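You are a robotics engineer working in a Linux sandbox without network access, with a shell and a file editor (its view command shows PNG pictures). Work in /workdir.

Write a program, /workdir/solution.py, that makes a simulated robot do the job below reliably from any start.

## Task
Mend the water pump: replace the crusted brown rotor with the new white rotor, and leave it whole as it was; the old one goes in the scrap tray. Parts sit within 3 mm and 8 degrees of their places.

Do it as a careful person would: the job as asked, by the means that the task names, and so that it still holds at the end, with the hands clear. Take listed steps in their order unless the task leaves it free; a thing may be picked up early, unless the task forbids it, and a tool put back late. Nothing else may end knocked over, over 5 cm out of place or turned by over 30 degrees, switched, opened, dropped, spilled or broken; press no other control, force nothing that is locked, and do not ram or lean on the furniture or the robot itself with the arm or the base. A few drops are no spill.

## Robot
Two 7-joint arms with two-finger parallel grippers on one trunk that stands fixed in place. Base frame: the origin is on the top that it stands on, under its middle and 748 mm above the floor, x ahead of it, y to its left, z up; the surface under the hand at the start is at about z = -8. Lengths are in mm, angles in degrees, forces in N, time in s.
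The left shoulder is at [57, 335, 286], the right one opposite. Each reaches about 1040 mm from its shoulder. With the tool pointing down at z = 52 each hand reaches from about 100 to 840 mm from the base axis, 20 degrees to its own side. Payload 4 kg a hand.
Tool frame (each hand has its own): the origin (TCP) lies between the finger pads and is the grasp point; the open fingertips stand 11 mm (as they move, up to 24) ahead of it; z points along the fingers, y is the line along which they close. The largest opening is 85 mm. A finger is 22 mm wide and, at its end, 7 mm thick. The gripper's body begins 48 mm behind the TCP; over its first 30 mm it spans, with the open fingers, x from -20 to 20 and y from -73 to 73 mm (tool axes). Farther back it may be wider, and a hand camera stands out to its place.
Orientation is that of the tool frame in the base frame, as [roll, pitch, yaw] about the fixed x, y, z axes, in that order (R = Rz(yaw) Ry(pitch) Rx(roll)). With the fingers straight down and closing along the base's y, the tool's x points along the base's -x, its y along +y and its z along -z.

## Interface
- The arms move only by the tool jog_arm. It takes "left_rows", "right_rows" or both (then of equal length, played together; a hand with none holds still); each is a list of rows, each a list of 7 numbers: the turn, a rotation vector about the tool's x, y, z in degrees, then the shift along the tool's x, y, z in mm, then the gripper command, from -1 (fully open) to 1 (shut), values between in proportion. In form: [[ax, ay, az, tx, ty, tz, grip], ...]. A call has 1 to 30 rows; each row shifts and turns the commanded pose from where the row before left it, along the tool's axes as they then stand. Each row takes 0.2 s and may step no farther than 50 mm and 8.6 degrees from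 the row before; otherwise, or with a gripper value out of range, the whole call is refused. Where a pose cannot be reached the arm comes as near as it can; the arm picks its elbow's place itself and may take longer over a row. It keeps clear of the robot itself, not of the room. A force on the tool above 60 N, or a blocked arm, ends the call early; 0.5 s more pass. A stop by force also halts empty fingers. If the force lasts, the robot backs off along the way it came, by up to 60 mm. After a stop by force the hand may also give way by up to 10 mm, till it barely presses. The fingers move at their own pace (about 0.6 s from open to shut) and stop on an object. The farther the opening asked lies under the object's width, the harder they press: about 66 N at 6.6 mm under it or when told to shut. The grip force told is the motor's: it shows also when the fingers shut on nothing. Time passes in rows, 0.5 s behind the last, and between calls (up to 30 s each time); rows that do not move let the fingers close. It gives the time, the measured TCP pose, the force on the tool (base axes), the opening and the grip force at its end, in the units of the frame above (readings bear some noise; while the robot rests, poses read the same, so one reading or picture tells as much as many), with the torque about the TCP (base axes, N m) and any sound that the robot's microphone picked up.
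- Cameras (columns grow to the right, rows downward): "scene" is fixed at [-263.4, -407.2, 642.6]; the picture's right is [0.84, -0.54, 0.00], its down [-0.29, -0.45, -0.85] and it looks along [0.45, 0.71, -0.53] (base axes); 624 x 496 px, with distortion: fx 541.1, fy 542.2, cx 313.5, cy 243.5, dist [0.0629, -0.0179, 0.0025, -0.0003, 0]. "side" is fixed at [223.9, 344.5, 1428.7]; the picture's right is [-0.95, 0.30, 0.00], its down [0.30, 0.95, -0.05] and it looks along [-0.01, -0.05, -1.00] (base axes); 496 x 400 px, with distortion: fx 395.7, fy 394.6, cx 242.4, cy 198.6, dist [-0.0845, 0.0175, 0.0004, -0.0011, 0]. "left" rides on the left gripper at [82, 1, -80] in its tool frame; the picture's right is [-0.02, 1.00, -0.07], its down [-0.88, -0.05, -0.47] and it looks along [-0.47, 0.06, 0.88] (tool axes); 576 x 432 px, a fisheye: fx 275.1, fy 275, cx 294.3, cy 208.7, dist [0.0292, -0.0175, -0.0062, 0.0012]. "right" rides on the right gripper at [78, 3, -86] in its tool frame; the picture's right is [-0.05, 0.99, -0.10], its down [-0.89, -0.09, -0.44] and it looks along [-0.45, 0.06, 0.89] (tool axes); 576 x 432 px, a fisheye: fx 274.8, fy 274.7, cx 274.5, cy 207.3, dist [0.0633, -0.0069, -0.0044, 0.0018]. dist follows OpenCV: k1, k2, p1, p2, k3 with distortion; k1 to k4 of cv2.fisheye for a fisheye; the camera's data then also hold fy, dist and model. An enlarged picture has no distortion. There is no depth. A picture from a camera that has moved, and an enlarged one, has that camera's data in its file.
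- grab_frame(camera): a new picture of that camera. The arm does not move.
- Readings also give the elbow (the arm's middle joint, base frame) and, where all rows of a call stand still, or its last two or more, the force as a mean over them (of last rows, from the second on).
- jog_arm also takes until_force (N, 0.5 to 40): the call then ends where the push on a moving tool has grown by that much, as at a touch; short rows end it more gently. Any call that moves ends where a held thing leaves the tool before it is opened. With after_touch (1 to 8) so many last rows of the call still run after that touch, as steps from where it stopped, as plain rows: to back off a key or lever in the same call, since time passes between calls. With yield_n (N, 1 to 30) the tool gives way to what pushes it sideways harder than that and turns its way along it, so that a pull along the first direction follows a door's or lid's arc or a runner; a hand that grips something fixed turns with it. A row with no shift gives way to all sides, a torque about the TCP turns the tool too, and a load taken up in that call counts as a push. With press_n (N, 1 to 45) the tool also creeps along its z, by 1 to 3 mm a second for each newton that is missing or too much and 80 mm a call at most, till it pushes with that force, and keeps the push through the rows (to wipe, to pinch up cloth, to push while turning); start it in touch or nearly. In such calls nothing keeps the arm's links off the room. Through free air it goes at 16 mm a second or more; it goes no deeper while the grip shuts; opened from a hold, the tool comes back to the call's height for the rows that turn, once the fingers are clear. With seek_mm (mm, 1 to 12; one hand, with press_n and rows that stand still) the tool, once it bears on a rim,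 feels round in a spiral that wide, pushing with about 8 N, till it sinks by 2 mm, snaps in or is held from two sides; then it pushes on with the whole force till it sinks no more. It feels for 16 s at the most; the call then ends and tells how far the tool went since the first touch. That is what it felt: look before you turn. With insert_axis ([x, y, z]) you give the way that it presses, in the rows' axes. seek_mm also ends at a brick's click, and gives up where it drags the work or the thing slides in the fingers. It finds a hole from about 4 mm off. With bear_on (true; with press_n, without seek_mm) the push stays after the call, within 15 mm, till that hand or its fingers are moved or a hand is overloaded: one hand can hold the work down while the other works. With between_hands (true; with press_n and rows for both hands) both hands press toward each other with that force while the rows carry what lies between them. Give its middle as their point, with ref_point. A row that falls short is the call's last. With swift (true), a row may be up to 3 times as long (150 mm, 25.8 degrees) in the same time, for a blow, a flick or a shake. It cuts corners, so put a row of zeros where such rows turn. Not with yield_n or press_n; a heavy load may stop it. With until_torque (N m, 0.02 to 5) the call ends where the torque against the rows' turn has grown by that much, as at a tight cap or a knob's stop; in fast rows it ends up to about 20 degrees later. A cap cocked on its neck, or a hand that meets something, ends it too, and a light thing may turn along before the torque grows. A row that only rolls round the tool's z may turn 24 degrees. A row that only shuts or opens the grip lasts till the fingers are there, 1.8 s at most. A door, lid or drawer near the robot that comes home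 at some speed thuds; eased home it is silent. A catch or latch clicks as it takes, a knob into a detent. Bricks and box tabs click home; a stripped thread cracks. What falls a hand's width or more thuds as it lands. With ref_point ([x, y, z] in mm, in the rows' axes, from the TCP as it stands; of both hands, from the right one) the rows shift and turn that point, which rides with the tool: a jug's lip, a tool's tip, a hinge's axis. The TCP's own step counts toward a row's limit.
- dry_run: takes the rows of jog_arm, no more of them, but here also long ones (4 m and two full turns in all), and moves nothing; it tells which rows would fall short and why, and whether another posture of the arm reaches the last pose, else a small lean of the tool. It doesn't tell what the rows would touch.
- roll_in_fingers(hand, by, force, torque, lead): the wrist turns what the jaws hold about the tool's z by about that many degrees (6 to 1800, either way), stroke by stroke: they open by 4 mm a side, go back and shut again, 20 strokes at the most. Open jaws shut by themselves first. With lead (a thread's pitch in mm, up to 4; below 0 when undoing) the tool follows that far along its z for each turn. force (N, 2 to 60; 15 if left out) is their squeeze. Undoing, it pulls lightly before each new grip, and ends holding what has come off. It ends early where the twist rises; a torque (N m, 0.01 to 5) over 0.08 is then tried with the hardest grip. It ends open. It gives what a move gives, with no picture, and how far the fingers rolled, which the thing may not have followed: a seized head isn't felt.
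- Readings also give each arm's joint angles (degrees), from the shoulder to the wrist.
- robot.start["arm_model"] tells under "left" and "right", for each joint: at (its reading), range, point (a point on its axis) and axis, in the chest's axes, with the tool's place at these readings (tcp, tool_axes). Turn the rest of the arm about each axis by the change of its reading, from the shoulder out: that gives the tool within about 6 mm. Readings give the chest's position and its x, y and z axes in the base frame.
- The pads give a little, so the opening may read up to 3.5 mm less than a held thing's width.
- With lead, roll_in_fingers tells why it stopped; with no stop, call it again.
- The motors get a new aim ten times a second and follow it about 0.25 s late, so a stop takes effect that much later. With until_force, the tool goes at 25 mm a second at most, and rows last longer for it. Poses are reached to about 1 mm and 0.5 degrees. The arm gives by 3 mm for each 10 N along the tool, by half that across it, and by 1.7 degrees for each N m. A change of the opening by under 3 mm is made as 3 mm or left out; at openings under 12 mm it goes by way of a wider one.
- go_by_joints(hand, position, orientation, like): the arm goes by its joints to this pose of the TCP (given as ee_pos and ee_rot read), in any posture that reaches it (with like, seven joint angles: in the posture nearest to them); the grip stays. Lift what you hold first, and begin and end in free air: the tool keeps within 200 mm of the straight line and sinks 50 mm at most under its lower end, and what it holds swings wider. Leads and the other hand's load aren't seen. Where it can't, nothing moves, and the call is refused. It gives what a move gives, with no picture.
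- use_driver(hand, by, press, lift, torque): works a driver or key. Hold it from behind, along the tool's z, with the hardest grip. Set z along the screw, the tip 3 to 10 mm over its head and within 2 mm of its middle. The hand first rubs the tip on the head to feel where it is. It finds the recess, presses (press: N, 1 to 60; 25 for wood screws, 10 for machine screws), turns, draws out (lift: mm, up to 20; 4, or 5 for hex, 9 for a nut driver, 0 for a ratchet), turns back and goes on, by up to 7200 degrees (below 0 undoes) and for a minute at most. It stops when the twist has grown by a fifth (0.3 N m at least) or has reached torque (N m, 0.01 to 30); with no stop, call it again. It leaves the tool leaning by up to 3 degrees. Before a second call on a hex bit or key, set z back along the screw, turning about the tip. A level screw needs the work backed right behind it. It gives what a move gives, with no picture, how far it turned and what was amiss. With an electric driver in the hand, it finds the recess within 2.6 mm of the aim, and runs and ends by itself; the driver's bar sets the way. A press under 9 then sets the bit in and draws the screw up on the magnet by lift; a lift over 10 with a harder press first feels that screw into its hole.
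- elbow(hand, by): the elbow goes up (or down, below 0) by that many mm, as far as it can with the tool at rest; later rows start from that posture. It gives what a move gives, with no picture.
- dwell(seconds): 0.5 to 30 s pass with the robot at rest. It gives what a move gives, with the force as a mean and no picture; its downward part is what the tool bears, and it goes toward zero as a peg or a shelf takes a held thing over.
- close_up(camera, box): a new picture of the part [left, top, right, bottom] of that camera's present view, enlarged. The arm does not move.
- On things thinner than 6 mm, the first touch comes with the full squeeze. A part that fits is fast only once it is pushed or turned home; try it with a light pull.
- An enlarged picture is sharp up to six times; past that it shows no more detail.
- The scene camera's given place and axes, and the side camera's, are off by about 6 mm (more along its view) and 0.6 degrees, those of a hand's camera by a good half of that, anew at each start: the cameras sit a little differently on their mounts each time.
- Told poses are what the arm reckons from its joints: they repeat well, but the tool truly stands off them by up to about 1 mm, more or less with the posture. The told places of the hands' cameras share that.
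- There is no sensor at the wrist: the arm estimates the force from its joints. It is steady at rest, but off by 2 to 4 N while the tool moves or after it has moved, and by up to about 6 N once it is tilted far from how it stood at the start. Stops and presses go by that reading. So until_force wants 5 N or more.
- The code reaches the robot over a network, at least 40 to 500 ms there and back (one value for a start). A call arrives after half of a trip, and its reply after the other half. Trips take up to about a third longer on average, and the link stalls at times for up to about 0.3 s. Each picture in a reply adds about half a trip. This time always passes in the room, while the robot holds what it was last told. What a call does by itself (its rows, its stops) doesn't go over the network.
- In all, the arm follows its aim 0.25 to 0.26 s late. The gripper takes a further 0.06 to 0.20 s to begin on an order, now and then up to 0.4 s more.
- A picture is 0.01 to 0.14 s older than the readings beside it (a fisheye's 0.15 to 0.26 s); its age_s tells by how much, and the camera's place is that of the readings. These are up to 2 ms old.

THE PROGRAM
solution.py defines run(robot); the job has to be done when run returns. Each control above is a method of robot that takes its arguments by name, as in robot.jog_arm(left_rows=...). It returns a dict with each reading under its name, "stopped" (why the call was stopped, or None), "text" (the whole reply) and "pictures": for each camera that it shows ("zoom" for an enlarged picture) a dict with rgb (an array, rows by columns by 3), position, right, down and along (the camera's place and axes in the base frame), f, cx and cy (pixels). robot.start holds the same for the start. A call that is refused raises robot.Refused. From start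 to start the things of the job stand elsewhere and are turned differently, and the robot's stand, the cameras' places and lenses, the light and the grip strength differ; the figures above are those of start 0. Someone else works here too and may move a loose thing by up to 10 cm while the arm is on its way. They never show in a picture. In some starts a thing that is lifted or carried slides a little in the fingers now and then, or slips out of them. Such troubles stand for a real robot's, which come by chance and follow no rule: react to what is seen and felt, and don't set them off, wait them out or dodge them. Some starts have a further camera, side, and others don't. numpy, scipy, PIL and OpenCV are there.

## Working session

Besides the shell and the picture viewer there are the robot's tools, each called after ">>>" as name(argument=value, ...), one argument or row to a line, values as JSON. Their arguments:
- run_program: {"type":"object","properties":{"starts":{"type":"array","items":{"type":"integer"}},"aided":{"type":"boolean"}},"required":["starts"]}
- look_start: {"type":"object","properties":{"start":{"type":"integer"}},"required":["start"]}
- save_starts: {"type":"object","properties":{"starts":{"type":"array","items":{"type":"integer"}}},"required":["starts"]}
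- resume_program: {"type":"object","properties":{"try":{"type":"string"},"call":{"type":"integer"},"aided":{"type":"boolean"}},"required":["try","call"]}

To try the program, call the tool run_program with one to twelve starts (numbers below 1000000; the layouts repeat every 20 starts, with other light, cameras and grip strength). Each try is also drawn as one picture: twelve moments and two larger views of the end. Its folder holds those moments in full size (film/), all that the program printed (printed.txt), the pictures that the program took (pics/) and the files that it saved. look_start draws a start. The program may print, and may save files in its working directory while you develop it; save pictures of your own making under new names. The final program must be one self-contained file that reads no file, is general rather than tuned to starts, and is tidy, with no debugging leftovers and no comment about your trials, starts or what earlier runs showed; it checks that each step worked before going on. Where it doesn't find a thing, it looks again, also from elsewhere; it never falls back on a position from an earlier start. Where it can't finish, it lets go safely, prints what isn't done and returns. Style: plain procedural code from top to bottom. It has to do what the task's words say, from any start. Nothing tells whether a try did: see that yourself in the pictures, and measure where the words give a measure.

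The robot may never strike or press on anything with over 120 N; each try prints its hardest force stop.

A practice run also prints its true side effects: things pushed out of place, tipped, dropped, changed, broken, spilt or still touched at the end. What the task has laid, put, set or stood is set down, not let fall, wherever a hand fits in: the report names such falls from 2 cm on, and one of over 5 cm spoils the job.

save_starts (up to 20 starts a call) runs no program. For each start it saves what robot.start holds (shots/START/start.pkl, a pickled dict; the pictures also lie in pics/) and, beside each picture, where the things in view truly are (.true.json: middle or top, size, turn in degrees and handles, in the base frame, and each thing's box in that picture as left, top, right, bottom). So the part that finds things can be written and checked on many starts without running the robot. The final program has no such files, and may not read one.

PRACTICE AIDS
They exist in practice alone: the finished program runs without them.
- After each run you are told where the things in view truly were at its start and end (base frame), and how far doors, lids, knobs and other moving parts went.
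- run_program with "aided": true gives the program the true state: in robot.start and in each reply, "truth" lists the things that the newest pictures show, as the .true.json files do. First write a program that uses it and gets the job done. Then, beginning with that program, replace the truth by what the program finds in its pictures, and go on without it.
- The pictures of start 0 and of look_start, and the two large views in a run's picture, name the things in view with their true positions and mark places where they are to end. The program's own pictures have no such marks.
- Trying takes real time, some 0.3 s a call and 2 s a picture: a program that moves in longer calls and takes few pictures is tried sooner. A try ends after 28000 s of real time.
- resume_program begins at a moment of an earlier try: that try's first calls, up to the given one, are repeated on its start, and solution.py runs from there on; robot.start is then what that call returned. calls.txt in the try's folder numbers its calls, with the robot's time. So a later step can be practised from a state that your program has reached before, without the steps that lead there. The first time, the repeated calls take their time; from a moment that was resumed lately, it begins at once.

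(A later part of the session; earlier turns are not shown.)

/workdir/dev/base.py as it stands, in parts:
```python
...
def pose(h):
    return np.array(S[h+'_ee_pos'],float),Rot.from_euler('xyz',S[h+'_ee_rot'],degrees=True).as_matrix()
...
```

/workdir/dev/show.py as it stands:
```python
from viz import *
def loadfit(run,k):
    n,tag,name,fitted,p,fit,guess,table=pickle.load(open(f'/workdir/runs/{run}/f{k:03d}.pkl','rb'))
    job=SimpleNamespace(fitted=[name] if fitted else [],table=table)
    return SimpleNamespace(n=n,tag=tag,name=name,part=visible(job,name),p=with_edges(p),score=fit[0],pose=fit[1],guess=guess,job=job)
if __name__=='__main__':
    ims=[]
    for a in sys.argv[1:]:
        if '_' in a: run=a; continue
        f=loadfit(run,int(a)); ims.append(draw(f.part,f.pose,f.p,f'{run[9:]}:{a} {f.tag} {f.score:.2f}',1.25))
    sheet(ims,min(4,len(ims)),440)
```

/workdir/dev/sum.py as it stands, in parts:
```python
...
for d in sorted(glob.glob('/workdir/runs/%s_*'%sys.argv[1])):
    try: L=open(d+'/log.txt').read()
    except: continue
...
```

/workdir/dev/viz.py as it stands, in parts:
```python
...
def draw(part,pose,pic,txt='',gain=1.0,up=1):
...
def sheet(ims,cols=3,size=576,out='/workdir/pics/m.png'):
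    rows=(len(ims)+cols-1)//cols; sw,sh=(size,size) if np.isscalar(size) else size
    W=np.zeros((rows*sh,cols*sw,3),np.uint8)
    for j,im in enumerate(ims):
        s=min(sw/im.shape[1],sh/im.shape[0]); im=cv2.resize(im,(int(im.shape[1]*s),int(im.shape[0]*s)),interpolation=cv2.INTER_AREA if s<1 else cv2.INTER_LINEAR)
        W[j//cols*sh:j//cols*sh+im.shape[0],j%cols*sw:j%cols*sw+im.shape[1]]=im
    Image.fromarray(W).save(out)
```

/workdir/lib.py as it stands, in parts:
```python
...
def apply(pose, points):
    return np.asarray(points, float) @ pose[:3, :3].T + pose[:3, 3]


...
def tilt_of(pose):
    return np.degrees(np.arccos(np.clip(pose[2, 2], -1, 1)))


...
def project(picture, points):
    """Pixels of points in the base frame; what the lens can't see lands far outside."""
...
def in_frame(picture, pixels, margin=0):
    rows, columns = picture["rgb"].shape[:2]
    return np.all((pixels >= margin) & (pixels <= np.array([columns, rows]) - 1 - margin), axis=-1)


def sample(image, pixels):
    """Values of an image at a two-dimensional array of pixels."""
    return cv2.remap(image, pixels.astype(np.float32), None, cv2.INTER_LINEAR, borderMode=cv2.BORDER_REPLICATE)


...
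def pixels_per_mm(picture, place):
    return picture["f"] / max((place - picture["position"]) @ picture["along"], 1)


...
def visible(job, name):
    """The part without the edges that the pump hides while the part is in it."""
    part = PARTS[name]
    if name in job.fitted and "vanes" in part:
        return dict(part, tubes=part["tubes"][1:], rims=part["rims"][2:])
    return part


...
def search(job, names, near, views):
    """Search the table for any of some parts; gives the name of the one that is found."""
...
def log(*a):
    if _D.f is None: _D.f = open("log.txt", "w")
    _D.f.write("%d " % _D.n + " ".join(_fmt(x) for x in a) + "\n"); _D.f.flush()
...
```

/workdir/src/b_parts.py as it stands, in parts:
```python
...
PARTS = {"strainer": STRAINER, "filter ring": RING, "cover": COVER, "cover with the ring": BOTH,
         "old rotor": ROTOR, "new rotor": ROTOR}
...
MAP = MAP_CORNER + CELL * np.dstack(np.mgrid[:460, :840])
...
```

>>> run_program(
  starts=[174,175,176,177,178,179,166,169,182,183,191,180],
  aided=true,
)

```text
start 174: the program ran to its end; ended at 1757 s after 905 calls; force stops 1, the hardest at 60 N; side effects: pump rotor old on the floor; picture: runs/027_start174/film.png
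truly, at the start (base frame, mm): new white rotor middle [16.0, 144.0, 18.0], turned 104.0 degrees; filter ring middle [241.0, -169.0, 102.0], turned -54.0 degrees; chamber cover middle [241.0, -169.0, 90.0], turned -54.0 degrees; strainer middle [241.0, -169.0, 92.0], turned -54.0 degrees; pump scrap top [353.0, -383.0, -2.0], turned -77.0 degrees; pump leaflet middle [531.0, -63.0, 127.0], turned -46.0 degrees; scrap tray middle [353.0, -383.0, 8.0], turned -77.0 degrees
truly, at the end (base frame, mm): new white rotor middle [16.0, 144.0, 18.0], turned 104.0 degrees; filter ring middle [268.0, -27.0, 24.0], turned -44.0 degrees; chamber cover middle [268.0, -27.0, 12.0], turned -44.0 degrees; strainer middle [182.0, -15.0, 18.0], turned -63.0 degrees; pump scrap top [353.0, -383.0, -2.0], turned -77.0 degrees
Stopped, as stopped in row 2 (left hand): the force on the tool passed its limit at 60 N (the readings are from after the stop); the commanded pose is now the measured one. Not done: the old rotor isn't in the scrap tray; the new rotor isn't fitted; the cover with the ring isn't fitted; the strainer isn't fitted.
calls 902 t 1757.1 | mishaps 167:old rotor L 212:old rotor L 316:stopped in row 4 (left hand): arm was blocked  453:stopped in row 3 (left hand): arm was blocked  566:stopped in row 6 (left hand): arm was blocked  675:stopped in row 6 (left hand): arm was blocked  787:stopped in row 6 (left hand): arm was blocked  902:stopped in row 2 (left hand): force on too

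start 175: the program ran to its end; ended at 540 s after 332 calls; force stops 0; side effects: none; picture: runs/027_start175/film.png
truly, at the start (base frame, mm): new white rotor middle [140.0, 222.0, 19.0], turned 31.0 degrees; filter ring middle [239.0, 26.0, 103.0], turned -76.0 degrees; chamber cover middle [239.0, 26.0, 91.0], turned -76.0 degrees; strainer middle [239.0, 26.0, 93.0], turned -76.0 degrees; pump scrap top [255.0, -273.0, -2.0], turned -67.0 degrees; pump leaflet middle [528.0, 37.0, 133.0], turned -66.0 degrees; scrap tray middle [255.0, -273.0, 8.0], turned -67.0 degrees; rotor rest middle [168.0, 338.0, 3.0], turned -91.0 degrees
truly, at the end (base frame, mm): 
Stopped, as no hand can get at the cover. Not done: the cover isn't fitted; the filter ring isn't fitted; the strainer isn't fitted.
calls 332 t 540.4 | mishaps 203:new rotor L 303:cover with ring L 317:ring has come off cover 330:no hand can get at cover 331:no hand can get at cover 332:no hand can get at cover 332:no hand can get at cover 332:no hand can get at cover 332:no hand can get at cover

start 176: the program ran to its end; ended at 2303 s after 975 calls; force stops 0; side effects: pump rotor old was dropped, not set down; picture: runs/027_start176/film.png
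truly, at the start (base frame, mm): new white rotor middle [296.0, 255.0, 21.0], turned -148.0 degrees; filter ring middle [194.0, 90.0, 105.0], turned -89.0 degrees; chamber cover middle [194.0, 90.0, 93.0], turned -89.0 degrees; strainer middle [194.0, 90.0, 95.0], turned -89.0 degrees; pump scrap top [102.0, -174.0, 1.0], turned -104.0 degrees; pump leaflet middle [538.0, 127.0, 120.0], turned -89.0 degrees; rotor rest middle [212.0, 428.0, 5.0], turned -74.0 degrees; scrap tray middle [102.0, -174.0, 11.0], turned -104.0 degrees
truly, at the end (base frame, mm): new white rotor middle [296.0, 255.0, 21.0], turned -148.0 degrees; filter ring middle [240.0, -74.0, 27.0], turned -105.0 degrees; chamber cover middle [241.0, -73.0, 15.0], turned -106.0 degrees; strainer middle [328.0, 156.0, 21.0], turned -102.0 degrees; crusted brown rotor middle [257.0, -45.0, 10.0], turned 71.0 degrees; pump scrap top [102.0, -174.0, 1.0], turned -104.0 degrees; pump leaflet middle [538.0, 127.0, 120.0], turned -89.0 degrees
Stopped, as the old rotor is nowhere to be seen. Not done: the old rotor isn't in the scrap tray; the new rotor isn't fitted; the cover with the ring isn't fitted; the strainer isn't fitted.
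calls 937 t 2295.4 | mishaps 249:old rotor L 475:stopped in row 16 (right hand): arm was blocke 674:stopped in row 19 (right hand): arm was blocke 937:old rotor is nowhere to be seen

start 177: the program ran to its end; ended at 1061 s after 441 calls; force stops 0; side effects: none; picture: runs/027_start177/film.png
truly, at the start (base frame, mm): 
truly, at the end (base frame, mm): new white rotor middle [200.0, -73.0, 21.0], turned 60.0 degrees; filter ring middle [301.0, 36.0, 22.0], turned -105.0 degrees; chamber cover middle [300.0, 36.0, 10.0], turned -105.0 degrees; strainer middle [-6.0, -159.0, 18.0], turned -69.0 degrees; crusted brown rotor middle [219.0, -99.0, 9.0], turned -117.0 degrees; pump scrap top [199.0, -72.0, -3.0], turned -81.0 degrees; pump leaflet middle [499.0, 450.0, 131.0], turned -129.0 degrees; scrap tray middle [199.0, -72.0, 7.0], turned -81.0 degrees; rotor rest middle [368.0, 510.0, 0.0], turned 66.0 degrees
Stopped, as no hand can get at the new rotor. Not done: the new rotor isn't fitted; the cover with the ring isn't fitted; the strainer isn't fitted.
calls 441 t 1059.0 | mishaps 82:strainer L 129:stopped in row 2 (right hand): arm was blocked 227:old rotor L 420:new rotor isn't where it was 441:no hand can get at new rotor 441:no hand can get at new rotor 441:no hand can get at new rotor 441:no hand can get at new rotor 441:no hand can get at new rotor

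start 178: the program ran to its end; ended at 367 s after 235 calls; force stops 0; side effects: none; picture: runs/027_start178/film.png
truly, at the start (base frame, mm): 
truly, at the end (base frame, mm): 
The pump is mended and the old rotor is in the scrap tray.
calls 235 t 366.5 | mishaps 166:cover with ring L

start 179: the program ran to its end; ended at 865 s after 443 calls; force stops 0; side effects: none; picture: runs/027_start179/film.png
truly, at the start (base frame, mm): 
truly, at the end (base frame, mm): 
Stopped, as no hand can get at the strainer. Not done: the strainer isn't fitted.
calls 439 t 864.8 | mishaps 61:strainer L 134:old rotor L 203:old rotor L 438:no hand can get at strainer 439:no hand can get at strainer 439:no hand can get at strainer 439:no hand can get at strainer 439:no hand can get at strainer 439:no hand can get at strainer

start 166: the program ran to its end; ended at 400 s after 193 calls; force stops 0; side effects: pump rotor old was dropped, not set down; picture: runs/027_start166/film.png
truly, at the start (base frame, mm): 
truly, at the end (base frame, mm): 
Stopped, as no hand can get at the old rotor. Not done: the old rotor isn't in the scrap tray; the new rotor isn't fitted; the cover with the ring isn't fitted; the strainer isn't fitted.
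calls 193 t 399.4 | mishaps 112:old rotor L 151:no hand can get at old rotor 158:no hand can get at old rotor 165:no hand can get at old rotor 172:no hand can get at old rotor 179:no hand can get at old rotor 186:no hand can get at old rotor 193:no hand can get at old rotor

start 169: the program ran to its end; ended at 163 s after 94 calls; force stops 0; side effects: none; picture: runs/027_start169/film.png
truly, at the start (base frame, mm): new white rotor middle [261.0, 63.0, 16.0], turned 61.0 degrees; filter ring middle [167.0, -94.0, 101.0], turned -77.0 degrees; chamber cover middle [167.0, -94.0, 89.0], turned -77.0 degrees; strainer middle [167.0, -94.0, 91.0], turned -77.0 degrees; pump scrap top [243.0, -393.0, -4.0], turned -135.0 degrees; pump leaflet middle [482.0, -113.0, 133.0], turned -70.0 degrees; scrap tray middle [243.0, -393.0, 6.0], turned -135.0 degrees
truly, at the end (base frame, mm): 
Stopped, as the cover with the ring is out of reach. Not done: the old rotor isn't in the scrap tray; the new rotor isn't fitted; the cover with the ring isn't fitted; the strainer isn't fitted.
calls 94 t 137.2 | mishaps 74:strainer L 94:cover with ring is out of reach 94:cover with ring is out of reach 94:cover with ring is out of reach 94:cover with ring is out of reach 94:cover with ring is out of reach 94:cover with ring is out of reach 94:cover with ring is out of reach

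start 182: the program ran to its end; ended at 905 s after 452 calls; force stops 0; side effects: none; picture: runs/027_start182/film.png
truly, at the start (base frame, mm): new white rotor middle [188.0, 296.0, 22.0], turned 156.0 degrees; filter ring middle [209.0, 118.0, 106.0], turned -89.0 degrees; chamber cover middle [209.0, 118.0, 94.0], turned -89.0 degrees; strainer middle [209.0, 118.0, 96.0], turned -89.0 degrees; pump scrap top [206.0, -155.0, 2.0], turned -78.0 degrees; pump leaflet middle [496.0, 53.0, 131.0], turned -82.0 degrees; scrap tray middle [206.0, -155.0, 13.0], turned -78.0 degrees; rotor rest middle [224.0, 459.0, 6.0], turned -89.0 degrees
truly, at the end (base frame, mm): new white rotor middle [208.0, 117.0, 72.0], turned 153.0 degrees; filter ring middle [209.0, 118.0, 106.0], turned -90.0 degrees; chamber cover middle [209.0, 118.0, 94.0], turned -90.0 degrees; strainer middle [209.0, 118.0, 96.0], turned -9.0 degrees; crusted brown rotor middle [196.0, -183.0, 15.0], turned 35.0 degrees; pump scrap top [206.0, -155.0, 2.0], turned -78.0 degrees; rotor rest middle [224.0, 459.0, 6.0], turned -89.0 degrees; scrap tray middle [206.0, -155.0, 13.0], turned -78.0 degrees; pump leaflet middle [496.0, 53.0, 131.0], turned -82.0 degrees
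The pump is mended and the old rotor is in the scrap tray.
calls 452 t 903.8 | mishaps 91:strainer L 175:old rotor L 207:new rotor doesn't show between fingers 211:new rotor isn't where it was 254:new rotor L

start 183: the program ran to its end; ended at 463 s after 247 calls; force stops 0; side effects: none; picture: runs/027_start183/film.png
truly, at the start (base frame, mm): new white rotor middle [247.0, 204.0, 17.0], turned 140.0 degrees; filter ring middle [211.0, 98.0, 101.0], turned -97.0 degrees; chamber cover middle [211.0, 98.0, 89.0], turned -97.0 degrees; strainer middle [211.0, 98.0, 91.0], turned -97.0 degrees; pump scrap top [220.0, -134.0, -3.0], turned -78.0 degrees; pump leaflet middle [494.0, 125.0, 137.0], turned -90.0 degrees; scrap tray middle [220.0, -134.0, 6.0], turned -78.0 degrees; rotor rest middle [197.0, 427.0, 1.0], turned -126.0 degrees
truly, at the end (base frame, mm): new white rotor middle [189.0, 156.0, 19.0], turned 88.0 degrees; filter ring middle [283.0, -33.0, 23.0], turned -109.0 degrees; chamber cover middle [282.0, -32.0, 11.0], turned -109.0 degrees; strainer middle [332.0, 197.0, 17.0], turned -106.0 degrees; crusted brown rotor middle [222.0, -133.0, 21.0], turned 0.0 degrees; pump scrap top [220.0, -134.0, -3.0], turned -78.0 degrees; rotor rest middle [197.0, 427.0, 1.0], turned -126.0 degrees; scrap tray middle [220.0, -134.0, 6.0], turned -78.0 degrees; pump leaflet middle [494.0, 125.0, 137.0], turned -90.0 degrees
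Stopped, as no hand can get at the new rotor. Not done: the new rotor isn't fitted; the cover with the ring isn't fitted; the strainer isn't fitted.
calls 247 t 439.5 | mishaps 65:strainer L 106:old rotor L 208:new rotor L 247:no hand can get at new rotor 247:no hand can get at new rotor 247:no hand can get at new rotor 247:no hand can get at new rotor 247:no hand can get at new rotor 247:no hand can get at new rotor

start 191: the program ran to its end; ended at 808 s after 461 calls; force stops 0; side effects: none; picture: runs/027_start191/film.png
truly, at the start (base frame, mm): new white rotor middle [235.0, -76.0, 22.0], turned 156.0 degrees; chamber cover middle [250.0, -278.0, 94.0], turned -81.0 degrees; strainer middle [250.0, -278.0, 96.0], turned -81.0 degrees; pump scrap top [279.0, -564.0, 2.0], turned -108.0 degrees; pump leaflet middle [465.0, -182.0, 140.0], turned -65.0 degrees; scrap tray middle [279.0, -564.0, 12.0], turned -108.0 degrees
truly, at the end (base frame, mm): new white rotor middle [251.0, -279.0, 72.0], turned 162.0 degrees; filter ring middle [250.0, -278.0, 106.0], turned -80.0 degrees; chamber cover middle [250.0, -278.0, 94.0], turned -80.0 degrees; strainer middle [250.0, -278.0, 96.0], turned -80.0 degrees; crusted brown rotor middle [282.0, -565.0, 26.0], turned -40.0 degrees; pump scrap top [279.0, -564.0, 2.0], turned -108.0 degrees; rotor rest middle [226.0, 55.0, 6.0], turned -137.0 degrees; scrap tray middle [279.0, -564.0, 12.0], turned -108.0 degrees; pump leaflet middle [466.0, -182.0, 140.0], turned -65.0 degrees
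The pump is mended and the old rotor is in the scrap tray.
calls 456 t 807.5 | mishaps 121:old rotor L 178:old rotor L 265:new rotor L 277:new rotor isn't where it was 327:new rotor L

start 180: the program ran to its end; ended at 809 s after 397 calls; force stops 0; side effects: none; picture: runs/027_start180/film.png
truly, at the start (base frame, mm): new white rotor middle [86.0, 566.0, 16.0], turned 37.0 degrees; filter ring middle [244.0, 227.0, 100.0], turned -83.0 degrees; chamber cover middle [244.0, 227.0, 88.0], turned -83.0 degrees; strainer middle [244.0, 227.0, 90.0], turned -83.0 degrees; pump scrap top [319.0, -64.0, -4.0], turned -98.0 degrees; pump leaflet middle [556.0, 346.0, 130.0], turned -78.0 degrees; rotor rest middle [243.0, 513.0, 0.0], turned -77.0 degrees; scrap tray middle [319.0, -64.0, 5.0], turned -98.0 degrees
truly, at the end (base frame, mm): new white rotor middle [450.0, 211.0, 5.0], turned 69.0 degrees; filter ring middle [207.0, 71.0, 22.0], turned -71.0 degrees; chamber cover middle [206.0, 70.0, 10.0], turned -70.0 degrees; strainer middle [298.0, 78.0, 16.0], turned -95.0 degrees; crusted brown rotor middle [297.0, -93.0, 9.0], turned 44.0 degrees; pump scrap top [319.0, -64.0, -4.0], turned -98.0 degrees; scrap tray middle [319.0, -64.0, 5.0], turned -98.0 degrees; rotor rest middle [243.0, 513.0, 0.0], turned -77.0 degrees; pump leaflet middle [556.0, 346.0, 130.0], turned -78.0 degrees
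Stopped, as no hand can get at the new rotor. Not done: the new rotor isn't fitted; the cover with the ring isn't fitted; the strainer isn't fitted.
calls 397 t 809.3 | mishaps 126:old rotor L 187:old rotor L 227:old rotor L 285:old rotor L 326:new rotor L 395:no hand can get at new rotor 396:no hand can get at new rotor 397:no hand can get at new rotor 397:no hand can get at new rotor
```

```bash
cd /workdir && cat > dev/last.py <<'E'
from show import *
import glob
ims=[]
for run in sys.argv[1:]:
    k=int(sorted(glob.glob(f'/workdir/runs/{run}/f[0-9]*.pkl'),key=lambda s:int(s.split('/f')[-1][:-4]))[-1].split('/f')[-1][:-4])
    f=loadfit(run,k); ims.append(draw(f.part,f.pose,f.p,f'{run[9:]}:{k} {f.tag} {f.score:.2f}',1.25)); print(run,k,f.n,f.name,f.pose[:3,3].round(1),round(tilt_of(f.pose)))
sheet(ims,min(4,len(ims)),440)
E
cd dev; python last.py 027_start175 027_start177 027_start179 027_start166 027_start169 027_start183 027_start180
```

```text
027_start175 71 330 cover [301.3  -6.3  16.9] 78
027_start177 177 441 new rotor [199.1 -73.4  -3.7] 0
027_start179 150 426 cover with the ring [188.3 116.2 109.9] 0
027_start166 43 142 old rotor [ 3.2 78.1  1.7] 80
027_start169 23 94 strainer [190.1 -89.9  99.2] 86
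027_start183 94 247 new rotor [ 221.8 -133.9   -3. ] 0
027_start180 143 395 new rotor [285.1 -72.3   7. ] 80
```

View /workdir/pics/m.png

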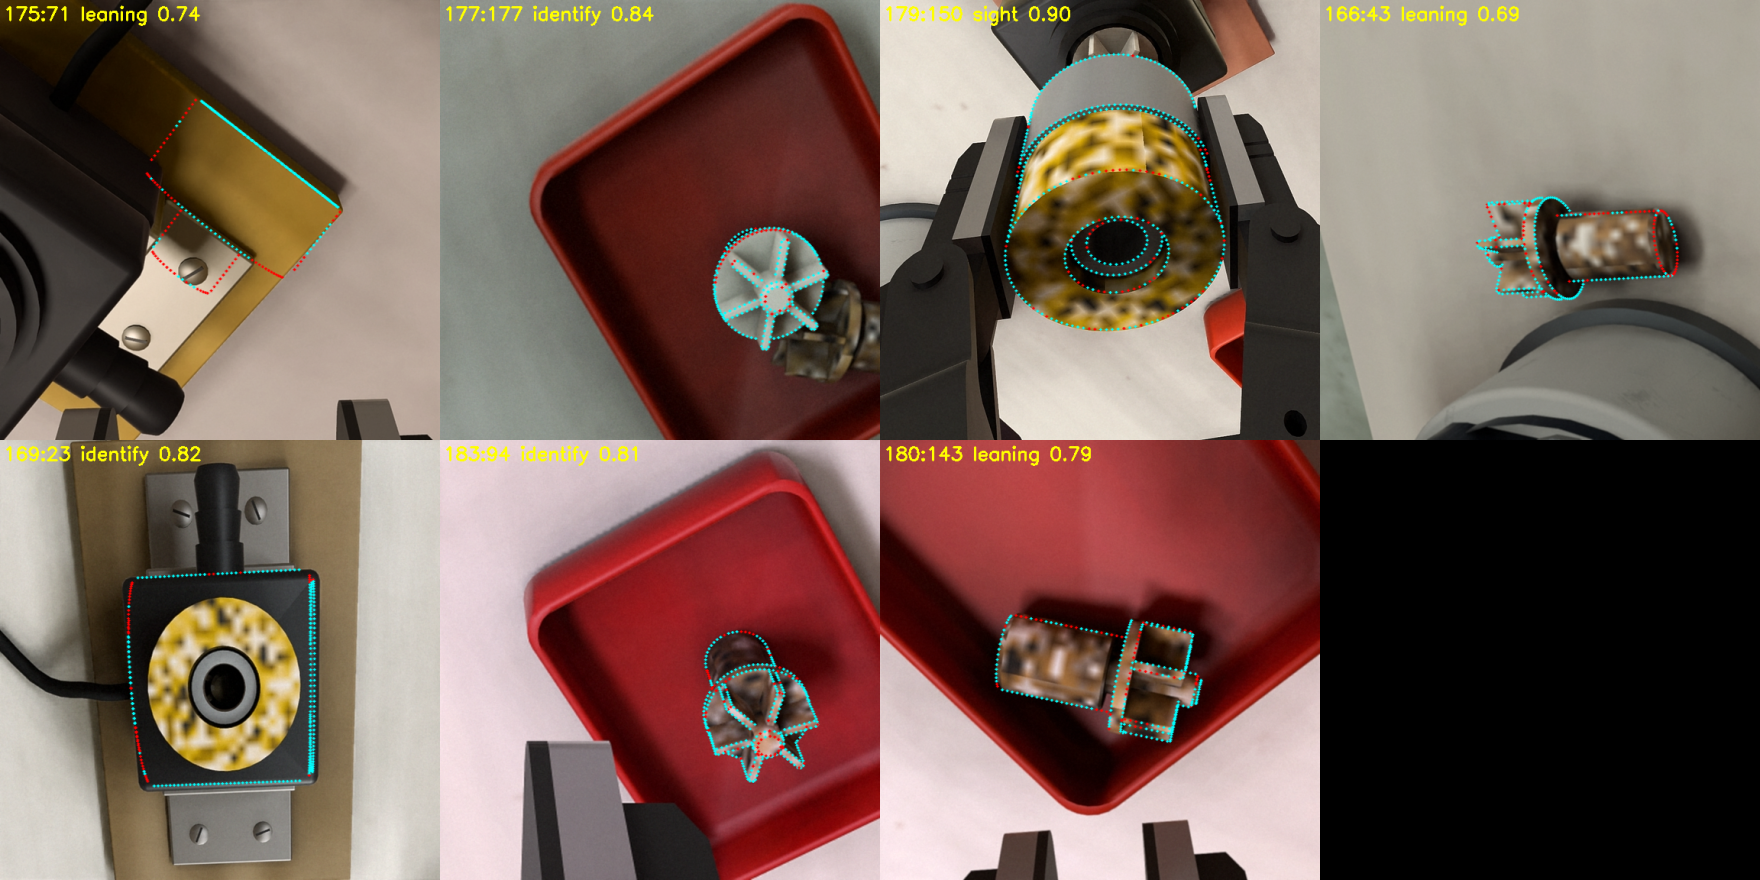

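```bash
cd /workdir/dev && cat > t12.py <<'E'
from show import *
import glob,re,collections
def hue(part,pose,picture):
    a=np.arange(24)*np.pi/12
    pts=np.array([np.c_[0.8*o*np.cos(a),0.8*o*np.sin(a),np.full(24,z)] for i,o,lo,hi in part["tubes"] for z in np.arange(lo+1,hi,2)])
    px=project(picture,apply(pose,pts)); ok=in_frame(picture,px)
    c=sample(np.log(cv2.GaussianBlur(picture["rgb"].astype(np.float32),(0,0),2)+8),px)[ok]
    return np.r_[np.median(-np.diff(c,axis=1),axis=0)]
rows=[]
for d in sorted(glob.glob('/workdir/runs/02[2567]_*')+glob.glob('/workdir/runs/01[678]_*')):
    run=d.split('/')[-1]; white={}
    for cam in ('left','right','scene','side'):
        fs=sorted(glob.glob(d+f'/pics/*_{cam}.png'))
    for f in sorted(glob.glob(d+'/f[0-9]*.pkl')):
        n,tag,name,fitted,p,fit,guess,table=pickle.load(open(f,'rb'))
        if fit[0]<0.6 or tag=='tipped' or name not in PARTS: continue
        part=visible(SimpleNamespace(fitted=[name]*fitted),name)
        rows.append((run,int(f.split('/f')[-1][:-4]),tag,name,fitted,fit[0],tilt_of(fit[1]),*hue(part,fit[1],p),'tool' in p))
pickle.dump(rows,open('/tmp/hues.pkl','wb'))
im=np.full((900,1200,3),255,np.uint8)
col={'strainer':(0,160,0),'new rotor':(255,0,0),'old rotor':(0,0,255),'cover':(0,0,0),'filter ring':(0,160,255),'cover with the ring':(200,0,200)}
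for v in np.arange(-1,1.5,.1):
    cv2.line(im,(int(700+v*800),0),(int(700+v*800),900),(220,)*3); cv2.line(im,(0,int(700-v*600)),(1200,int(700-v*600)),(220,)*3)
    cv2.putText(im,'%.1f'%v,(int(700+v*800),890),0,.4,(0,0,0)); cv2.putText(im,'%.1f'%v,(0,int(700-v*600)),0,.4,(0,0,0))
for r in rows: cv2.circle(im,(int(700+r[7]*800),int(700-r[8]*600)),2 if r[2]=='sight' else 5,col[r[3]],1)
cv2.imwrite('/workdir/pics/m.png',im)
E
python t12.py
```

```text
(no output)
```

View /workdir/pics/m.png

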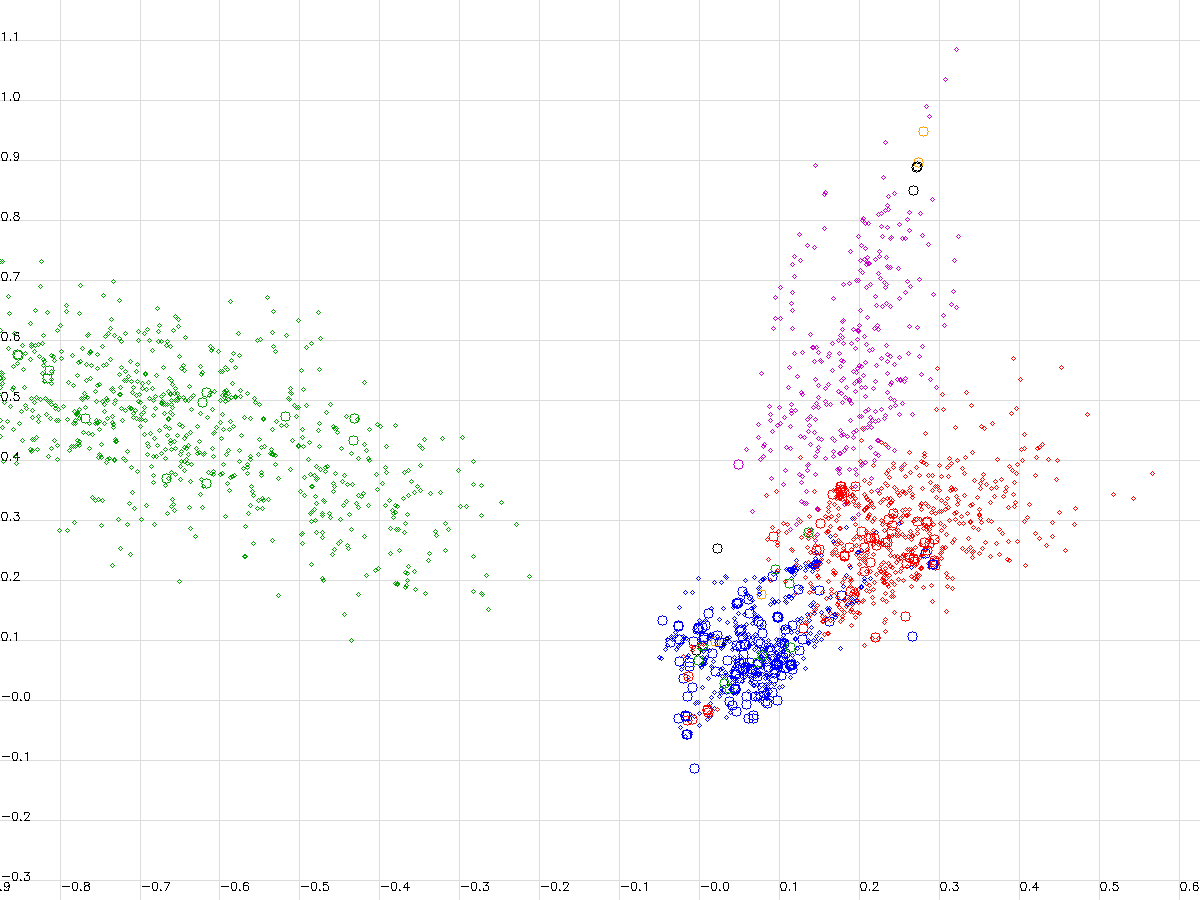

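```bash
cd /workdir/dev && cat > t12.py <<'E'
from show import *
import glob,re,collections,json
def hue(part,pose,picture):
    a=np.arange(24)*np.pi/12
    pts=np.array([np.c_[0.8*o*np.cos(a),0.8*o*np.sin(a),np.full(24,z)] for i,o,lo,hi in part["tubes"] for z in np.arange(lo+1,hi,2)])
    px=project(picture,apply(pose,pts)); ok=in_frame(picture,px)
    c=sample(np.log(cv2.GaussianBlur(picture["rgb"].astype(np.float32),(0,0),2)+8),px)[ok]
    return np.r_[np.median(-np.diff(c,axis=1),axis=0), np.ptp(np.percentile(c[:,0]-c[:,2],[20,80]))]
rows=[]
for d in sorted(glob.glob('/workdir/runs/02[2567]_*')+glob.glob('/workdir/runs/01[678]_*')):
    run=d.split('/')[-1]; white={}
    for cam in ('left','right'):
        f=sorted(glob.glob(d+f'/pics/*_{cam}.png'))[0]
        p=json.load(open(f[:-3]+'json')); p={k:(np.array(v) if isinstance(v,list) else v) for k,v in p.items()}; p['rgb']=cv2.imread(f)[...,::-1]
        points=np.dstack([MAP,np.full(MAP.shape[:2],-6)]); px=project(p,points); sh=in_frame(p,px,2)&(px[...,1]<215)
        c=sample(np.log(p['rgb'].astype(np.float32)+8),px); near=np.linalg.norm(MAP[sh]-[200,0],axis=1)
        white[cam[0]]=np.r_[-np.diff(np.median(c[sh][near<=np.percentile(near,45)],axis=0)),0]
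    hand={}; h='l'
    for l in open(d+'/log.txt'):
        m=re.search(r' \. \S+ (.) t',l)
        if m: h=m[1]
        m=re.search(r' fit(\d+) ',l)
        if m: hand[int(m[1])]=h
    for f in sorted(glob.glob(d+'/f[0-9]*.pkl')):
        n,tag,name,fitted,p,fit,guess,table=pickle.load(open(f,'rb')); k=int(f.split('/f')[-1][:-4])
        if fit[0]<0.6 or tag=='tipped' or name not in PARTS or 'tool' not in p or name=='strainer': continue
        part=visible(SimpleNamespace(fitted=[name]*fitted),name)
        rows.append((run,k,tag,name,fitted,fit[0],tilt_of(fit[1]),*(hue(part,fit[1],p)-white[hand[k]]),'tool' in p))
pickle.dump(rows,open('/tmp/hues.pkl','wb'))
im=np.full((700,1200,3),255,np.uint8)
col={'strainer':(0,160,0),'new rotor':(255,0,0),'old rotor':(0,0,255),'cover':(0,0,0),'filter ring':(0,160,255),'cover with the ring':(200,0,200)}
for v in np.arange(-1,1.5,.1):
    cv2.line(im,(int(300+v*800),0),(int(300+v*800),900),(220,)*3); cv2.line(im,(0,int(670-v*800)),(1200,int(670-v*800)),(220,)*3)
    cv2.putText(im,'%.1f'%v,(int(300+v*800),690),0,.4,(0,0,0)); cv2.putText(im,'%.1f'%v,(0,int(670-v*800)),0,.4,(0,0,0))
for r in rows: cv2.circle(im,(int(300+(r[7]+r[8])*800),int(670-r[9]*800)),2 if r[2]=='sight' else 5,col[r[3]],1)
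cv2.imwrite('/workdir/pics/m.png',im)
E
python t12.py
```

```text
(no output)
```

View /workdir/pics/m.png

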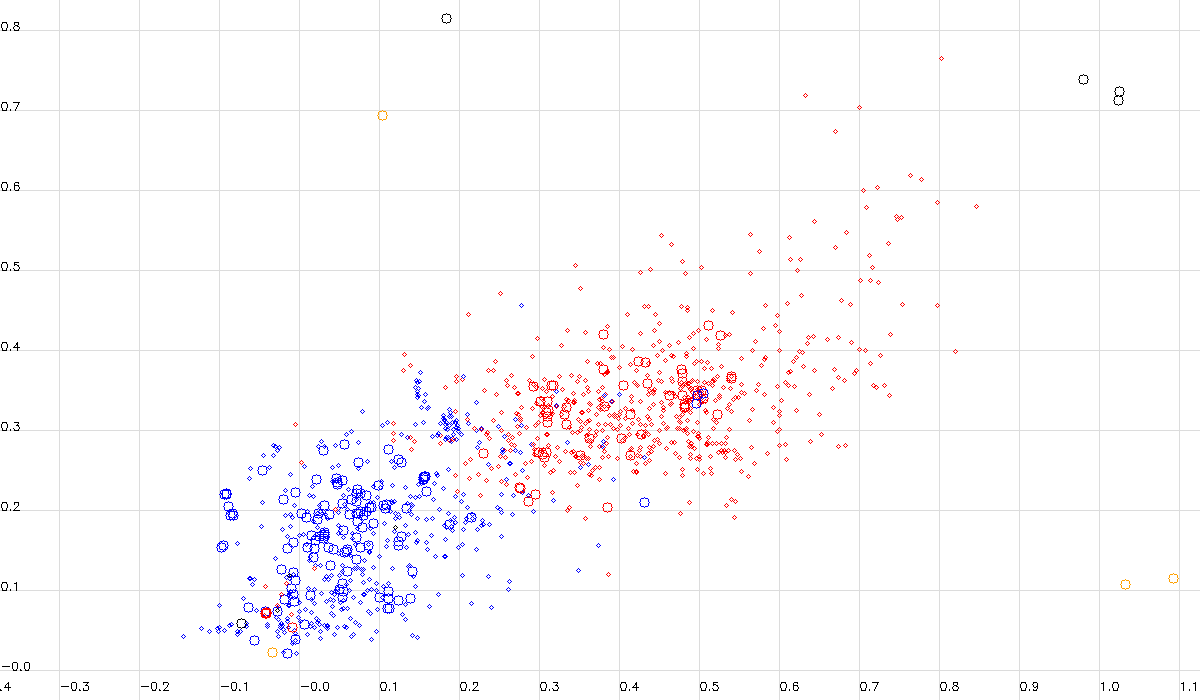

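```bash
cd /workdir/dev && python - <<'E'
s=open('t12.py').read()
s=s.replace('''    return np.r_[np.median(-np.diff(c,axis=1),axis=0), np.ptp(np.percentile(c[:,0]-c[:,2],[20,80]))]''','''    k=pixels_per_mm(picture,pose[:3,3]); w=np.log(picture["rgb"].astype(np.float32)+25)@np.float32([1,0,-1])
    m=np.median(abs(sample(cv2.GaussianBlur(w,(0,0),0.6*k)-cv2.GaussianBlur(w,(0,0),1.2*k),px)[ok]))
    return np.r_[np.median(-np.diff(c,axis=1),axis=0), m*20]''').replace('0.8*o','0.7*o')
open('t12.py','w').write(s)
E
python t12.py
```

```text
(no output)
```

View /workdir/pics/m.png

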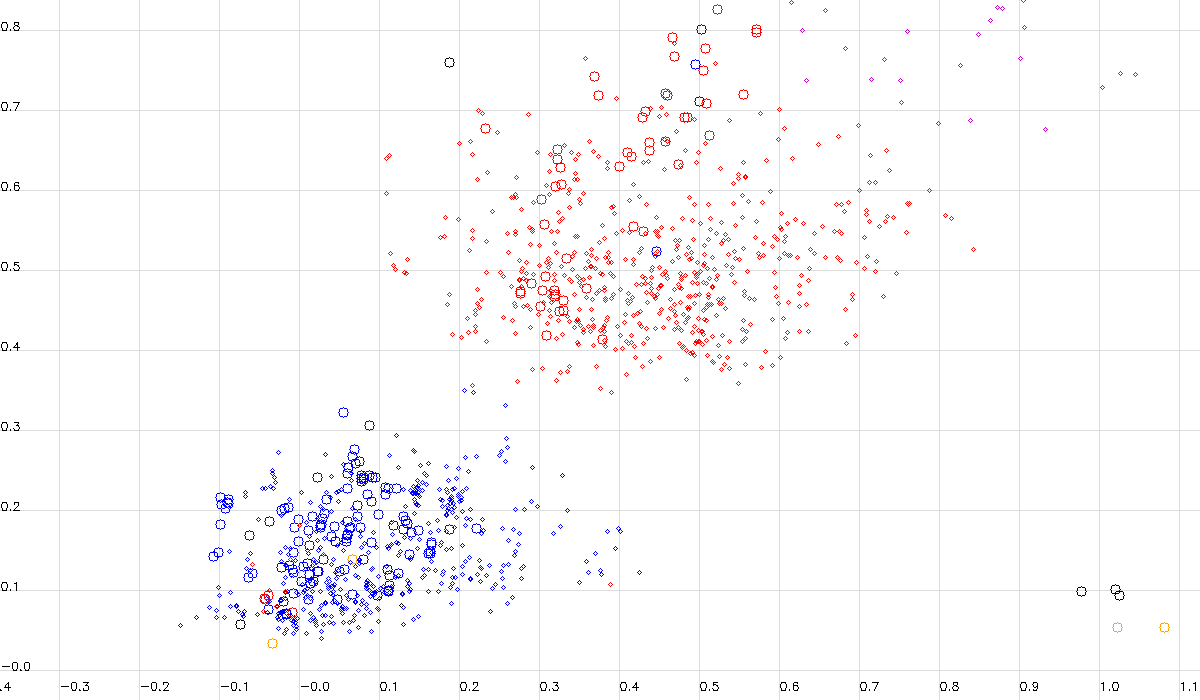

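```bash
cd /workdir && ./L 027_start176 244 300 130 | grep -v "identify.* 0\.5" | head -30; grep spots runs/027_start176/log.txt | awk '$1>249' | head -3 | cut -c1-200; grep -h "blocked" runs/027_start17[467]/log.txt | grep jog | sed 's/F \[[^]]*\]//' | cut -c1-170; ./L 027_start179 61 90 130 | grep -v "identify.* 0\.[45]"; ./L 027_start179 436 439 150 | head; ./L 027_start177 120 131 150
```

```text
244   . jog r t373 7 <195.0 90.6 122.3 y90 t179.6> g24.8 q3=88 q7=-41 e348 
245   . jog r t374 5 <194.4 90.2 155.4 y90 t179.7> g24.8 q3=84 q7=-40 e344 
246   . jog r t377 1 <194.2 90.0 160.0 y90 t179.7> g24.8 q3=84 q7=-40 e344 
246 go_by_joints refused
248   . jog r t379 3 <252.7 81.6 160.4 y80 t179.8> g29.7 q3=85 q7=-40 e335 
249   . jog r t380 1 <252.9 81.5 160.3 y80 t179.8> g13.1 q3=85 q7=-40 e335 
249 DEV DROP old rotor <252.9 81.5 160.3 y80 t179.8>
249 MISHAP the old rotor left the fingers
249 STEP scrap old rotor
250   . jog r t382 7 <252.9 81.3 215.2 y80 t179.7> g13.6 q3=81 q7=-38 e325 
251   . jog r t383 1 <252.9 81.3 215.2 y80 t179.8> g13.6 q3=81 q7=-38 e325 
251 go_by_joints refused
253   . jog r t386 7 <253.0 81.6 307.7 y65 t179.8> g13.6 q3=81 q7=-46 e276 
275   . jog r t454 1 <253.0 81.6 307.6 y65 t179.8> g13.6 q3=81 q7=-46 e276 
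275 go_by_joints refused
277   . jog r t456 7 <170.1 14.2 307.3 y72 t180.0> g13.6 q3=71 q7=-54 e310 

254 spots [266.5 82.4 -5.1] [316.6 22.6 0.7] [330.1 -60.3 2.2] [256.2 69.7 5.2] [238.2 71.7 5.4] [256.2 111.7 5.6]
278 spots [294.0 49.3 -0.7] [319.1 -2.8 1.1] [330.7 -106.9 3.1] [216.2 35.7 6.2] [172.2 35.7 6.9] [150.2 71.7 7.1]
306 spots [455.6 215.2 9.9] [447.9 141.9 10.6] [266.7 84.1 10.9]
315   . jog l t563 7 <85.8 102.0 273.3 y-78 t179.4>  g42.9 q3=-1 q7=-5 e4 stopped in row 4 (left hand): the arm was blocked (upper arm on something outside); the commande
452   . jog l t849 9 <-64.8 137.9 241.4 y-111 t179.0>  g42.9 q3=-5 q7=-10 e1 stopped in row 3 (left hand): the arm was blocked (upper arm on something outside); the comma
565   . jog l t1085 7 <283.8 410.9 224.2 y26 t178.3>  g42.9 q3=1 q7=-8 e6 stopped in row 6 (left hand): the arm was blocked (hand on something outside); the commanded pos
674   . jog l t1297 7 <283.5 410.2 223.7 y28 t177.3>  g42.9 q3=1 q7=-11 e6 stopped in row 6 (left hand): the arm was blocked (hand on something outside); the commanded po
786   . jog l t1522 7 <296.3 415.6 219.6 y28 t174.0>  g42.9 q3=0 q7=-12 e5 stopped in row 6 (left hand): the arm was blocked (hand on something outside); the commanded po
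474   . jog r t982 16 <572.9 -408.6 320.8 y24 t174.6>  g13.1 q3=-0 q7=33 e6 stopped in row 16 (right hand): the arm was blocked (hand on something outside); the commanded
673   . jog r t1528 20 <572.3 -304.2 332.3 y9 t176.0>  g13.6 q3=16 q7=10 e26 stopped in row 19 (right hand): the arm was blocked (hand on something outside); the commande
128   . jog r t290 2 <387.1 227.2 154.0 y47 t174.8>  g40.8 q3=-2 q7=-12 e11 stopped in row 2 (right hand): the arm was blocked (hand on something outside); the commanded 
61   . jog r t94 1 <257.3 -31.3 167.3 y60 t179.7> g40.0 q3=2 q7=4 e2 
61 DEV DROP strainer <257.3 -31.3 167.3 y60 t179.7>
61 MISHAP the strainer left the fingers
61 STEP open_pump
62   . jog r t96 7 <257.4 -31.6 220.2 y60 t179.8> g40.5 q3=2 q7=4 e3 
64   . jog r t98 6 <257.2 -31.3 305.8 y57 t179.8> g40.0 q3=2 q7=1 e4 
69 fit14 identify strainer 0.72 <197.2 40.4 33.3 y94 t87.9> d [-18.8 -22.2 25.8]
71   . jog r t114 11 <195.9 64.3 144.1 y71 t179.8> g40.0 q3=-2 q7=-1 e11 
72 fit15 inspect strainer 0.19 <193.7 36.0 34.0 y92 t87.9> d [-3.5 -4.4 0.7]
72 fit16 leaning strainer 0.30 <194.4 54.6 37.0 y-87 t112.4> d [-2.8 14.2 3.7]
74   . jog r t122 9 <166.5 38.1 305.7 y74 t179.7> g40.0 q3=-5 q7=-1 e12 
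80 fit21 identify strainer 0.72 <191.6 91.9 103.9 y-87 t92.2> d [3.2 -23.1 28.5]
88 fit29 identify strainer 0.63 <182.5 196.8 35.4 y94 t94.1> d [-22.0 24.8 28.0]
90 fit31 identify strainer 0.62 <182.5 196.8 35.1 y94 t94.1> d [21.8 29.4 27.7]

436   . jog r t858 10 <188.2 114.9 137.9 y68 t179.6> g0.0 q3=4 q7=-4 e5 UF
436 top [-0.2 -0.1 1.1]
437   . jog r t860 10 <188.1 116.0 136.2 y68 t179.7> g0.0 q3=4 q7=-4 e4  heard: snap
437 pressed [-0.3 1.0 -0.6]
438   . jog r t862 7 <188.3 114.1 168.0 y68 t179.7> g0.0 q3=3 q7=-3 e2 
438 STEP close_pump
438 MISHAP no hand can get at the strainer
438 STEP close_pump
439   . jog r t865 7 <189.1 113.8 220.2 y68 t179.7> g0.0 q3=3 q7=-4 e1 
439 MISHAP no hand can get at the strainer
120 fit46 identify strainer 0.55 <467.0 106.3 17.3 y72 t89.0> d [-16.5 -0.3 25.8]
123   . jog r t278 16 <518.4 -32.5 126.6 y43 t179.9> g40.8 q3=10 q7=16 e21 
124 fit48 inspect strainer 0.17 <505.6 75.3 18.1 y-116 t92.0> d [-1.6 0.1 -0.2]
124 fit49 leaning strainer 0.39 <507.9 74.0 14.3 y70 t83.0> d [0.8 -1.3 -4.1]
125   . go_ r t285 0 <518.0 -32.8 127.8 y43 t179.9> g40.8 q3=-0 q7=10 e7 
127   . jog r t289 12 <390.8 219.2 153.0 y46 t174.4> g40.8 q3=-2 q7=-12 e11 
128   . jog r t290 2 <387.1 227.2 154.0 y47 t174.8> g40.8 q3=-2 q7=-12 e11 stopped in row 2 (right hand): the arm was blocked (hand on something outsi
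129   . jog r t292 1 <391.2 218.1 152.5 y46 t175.7> g40.8 q3=-2 q7=-12 e10 
129 MISHAP stopped in row 2 (right hand): the arm was blocked (hand on something outside)
129 STEP open_pump
130   . jog r t295 7 <390.4 218.2 207.4 y47 t175.8> g40.8 q3=-2 q7=-12 e11 
```

```bash
cd /workdir && grep -n "refused" runs/027_start176/log.txt | head -2; n=$(grep "refused" runs/027_start176/log.txt | head -1 | cut -d' ' -f1); ./L 027_start176 $((n-8)) $((n+3)) 150; grep -i "refus" runs/027_start176/calls.txt | head -2 | cut -c1-400; python - <<'E'
import cv2,glob,numpy as np
fs=sorted(glob.glob('runs/027_start177/map*')); print(fs[:8])
f=[f for f in fs if int(f[-7:-4])<123][-1]
m=cv2.imread(f); m2=cv2.imread('runs/027_start176/map254.png'); s=cv2.imread('runs/027_start177/film/'+sorted(__import__('os').listdir('runs/027_start177/film'))[0])
s=cv2.resize(s,(578,460)); m2=cv2.resize(m2[130:360,270:559],None,fx=2,fy=2)
cv2.imwrite('pics/m.png',np.hstack([m[:,100:740],s,m2]))
E
```

```text
45:69 go_by_joints refused
48:73 go_by_joints refused
63   . jog r t100 7 <222.5 -491.7 220.7 y-44 t179.8> g85.1 q3=3 q7=0 e7 
64   . go_ r t103 0 <126.9 -550.1 220.1 y-122 t179.7> g85.1 q3=8 q7=-49 e10 
66   . jog r t105 7 <144.7 -600.9 307.5 y-122 t179.8> g85.1 q3=3 q7=-49 e6 
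69   . jog r t108 7 <128.8 -549.6 219.3 y-122 t179.9> g85.1 q3=4 q7=-50 e7 
69 go_by_joints refused
71   . jog r t112 17 <-184.4 -316.8 307.4 y174 t179.7> g85.1 q3=57 q7=-44 e229 

['runs/027_start177/map047.png', 'runs/027_start177/map057.png', 'runs/027_start177/map062.png', 'runs/027_start177/map087.png', 'runs/027_start177/map112.png', 'runs/027_start177/map133.png', 'runs/027_start177/map161.png', 'runs/027_start177/map180.png']
```

View /workdir/pics/m.png

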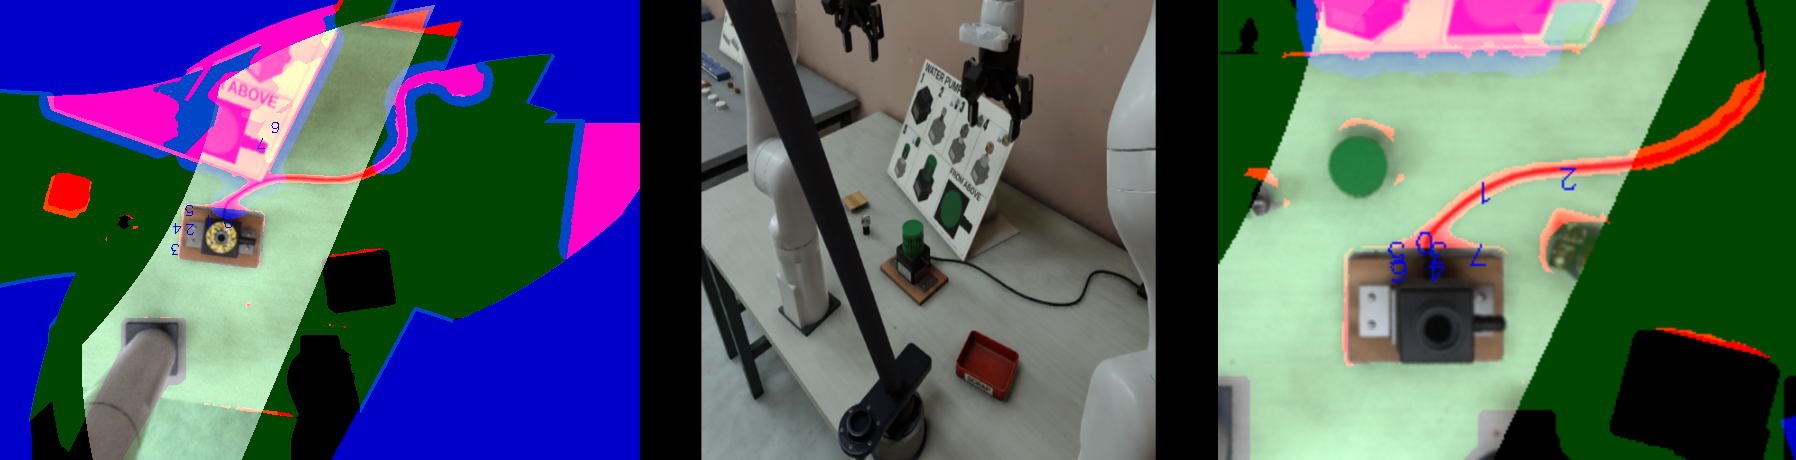

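```bash
cd /workdir && awk '$1>=44 && $1<=200' runs/027_start176/log.txt | grep "fit\|spots\|STEP" | sed 's/ d \[.*//' | grep -v "0\.[0-3][0-9] <" | cut -c1-130 | head -50
```

```text
106 STEP open_pump
109 spots [264.1 80.9 -5.6] [296.8 52.0 1.2] [323.8 -21.3 2.4]
110 fit8 identify new rotor 0.40 <267.8 81.6 7.8 y104 t84.1>
114 fit11 identify new rotor 0.43 <270.4 81.7 7.0 y134 t82.2>
118 fit15 identify new rotor 0.43 <393.7 655.2 8.1 y-27 t84.8>
121 fit18 identify new rotor 0.41 <-37.6 800.7 4.4 y-31 t75.8>
123 fit19 identify new rotor 0.79 <290.6 247.2 -2.8 y32 t0.0>
132 spots [299.0 254.7 -7.2] [266.2 85.0 4.3] [200.6 397.3 4.5] [253.7 152.6 7.0] [214.7 172.6 7.1] [215.7 145.6 7.5]
133 fit20 identify new rotor 0.82 <293.9 255.4 -1.9 y32 t0.0>
137 fit21 sight strainer 0.87 <194.0 90.7 71.3 y-90 t0.0>
140 fit22 sight strainer 0.82 <194.2 90.4 71.3 y-90 t0.0>
146 fit23 sight strainer 0.67 <327.5 155.5 31.1 y-103 t0.1>
146 fit24 tipped strainer 0.89 <327.4 156.2 31.7 y-103 t0.5>
155 fit25 sight cover with the ring 0.91 <194.0 90.8 75.3 y-90 t0.0>
159 fit26 sight cover with the ring 0.88 <194.2 90.9 75.3 y-90 t0.0>
165 fit27 sight cover with the ring 0.47 <245.3 -62.5 33.0 y-102 t0.1>
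165 fit28 tipped cover with the ring 0.88 <246.0 -60.0 38.2 y-102 t0.2>
170 STEP scrap old rotor
```

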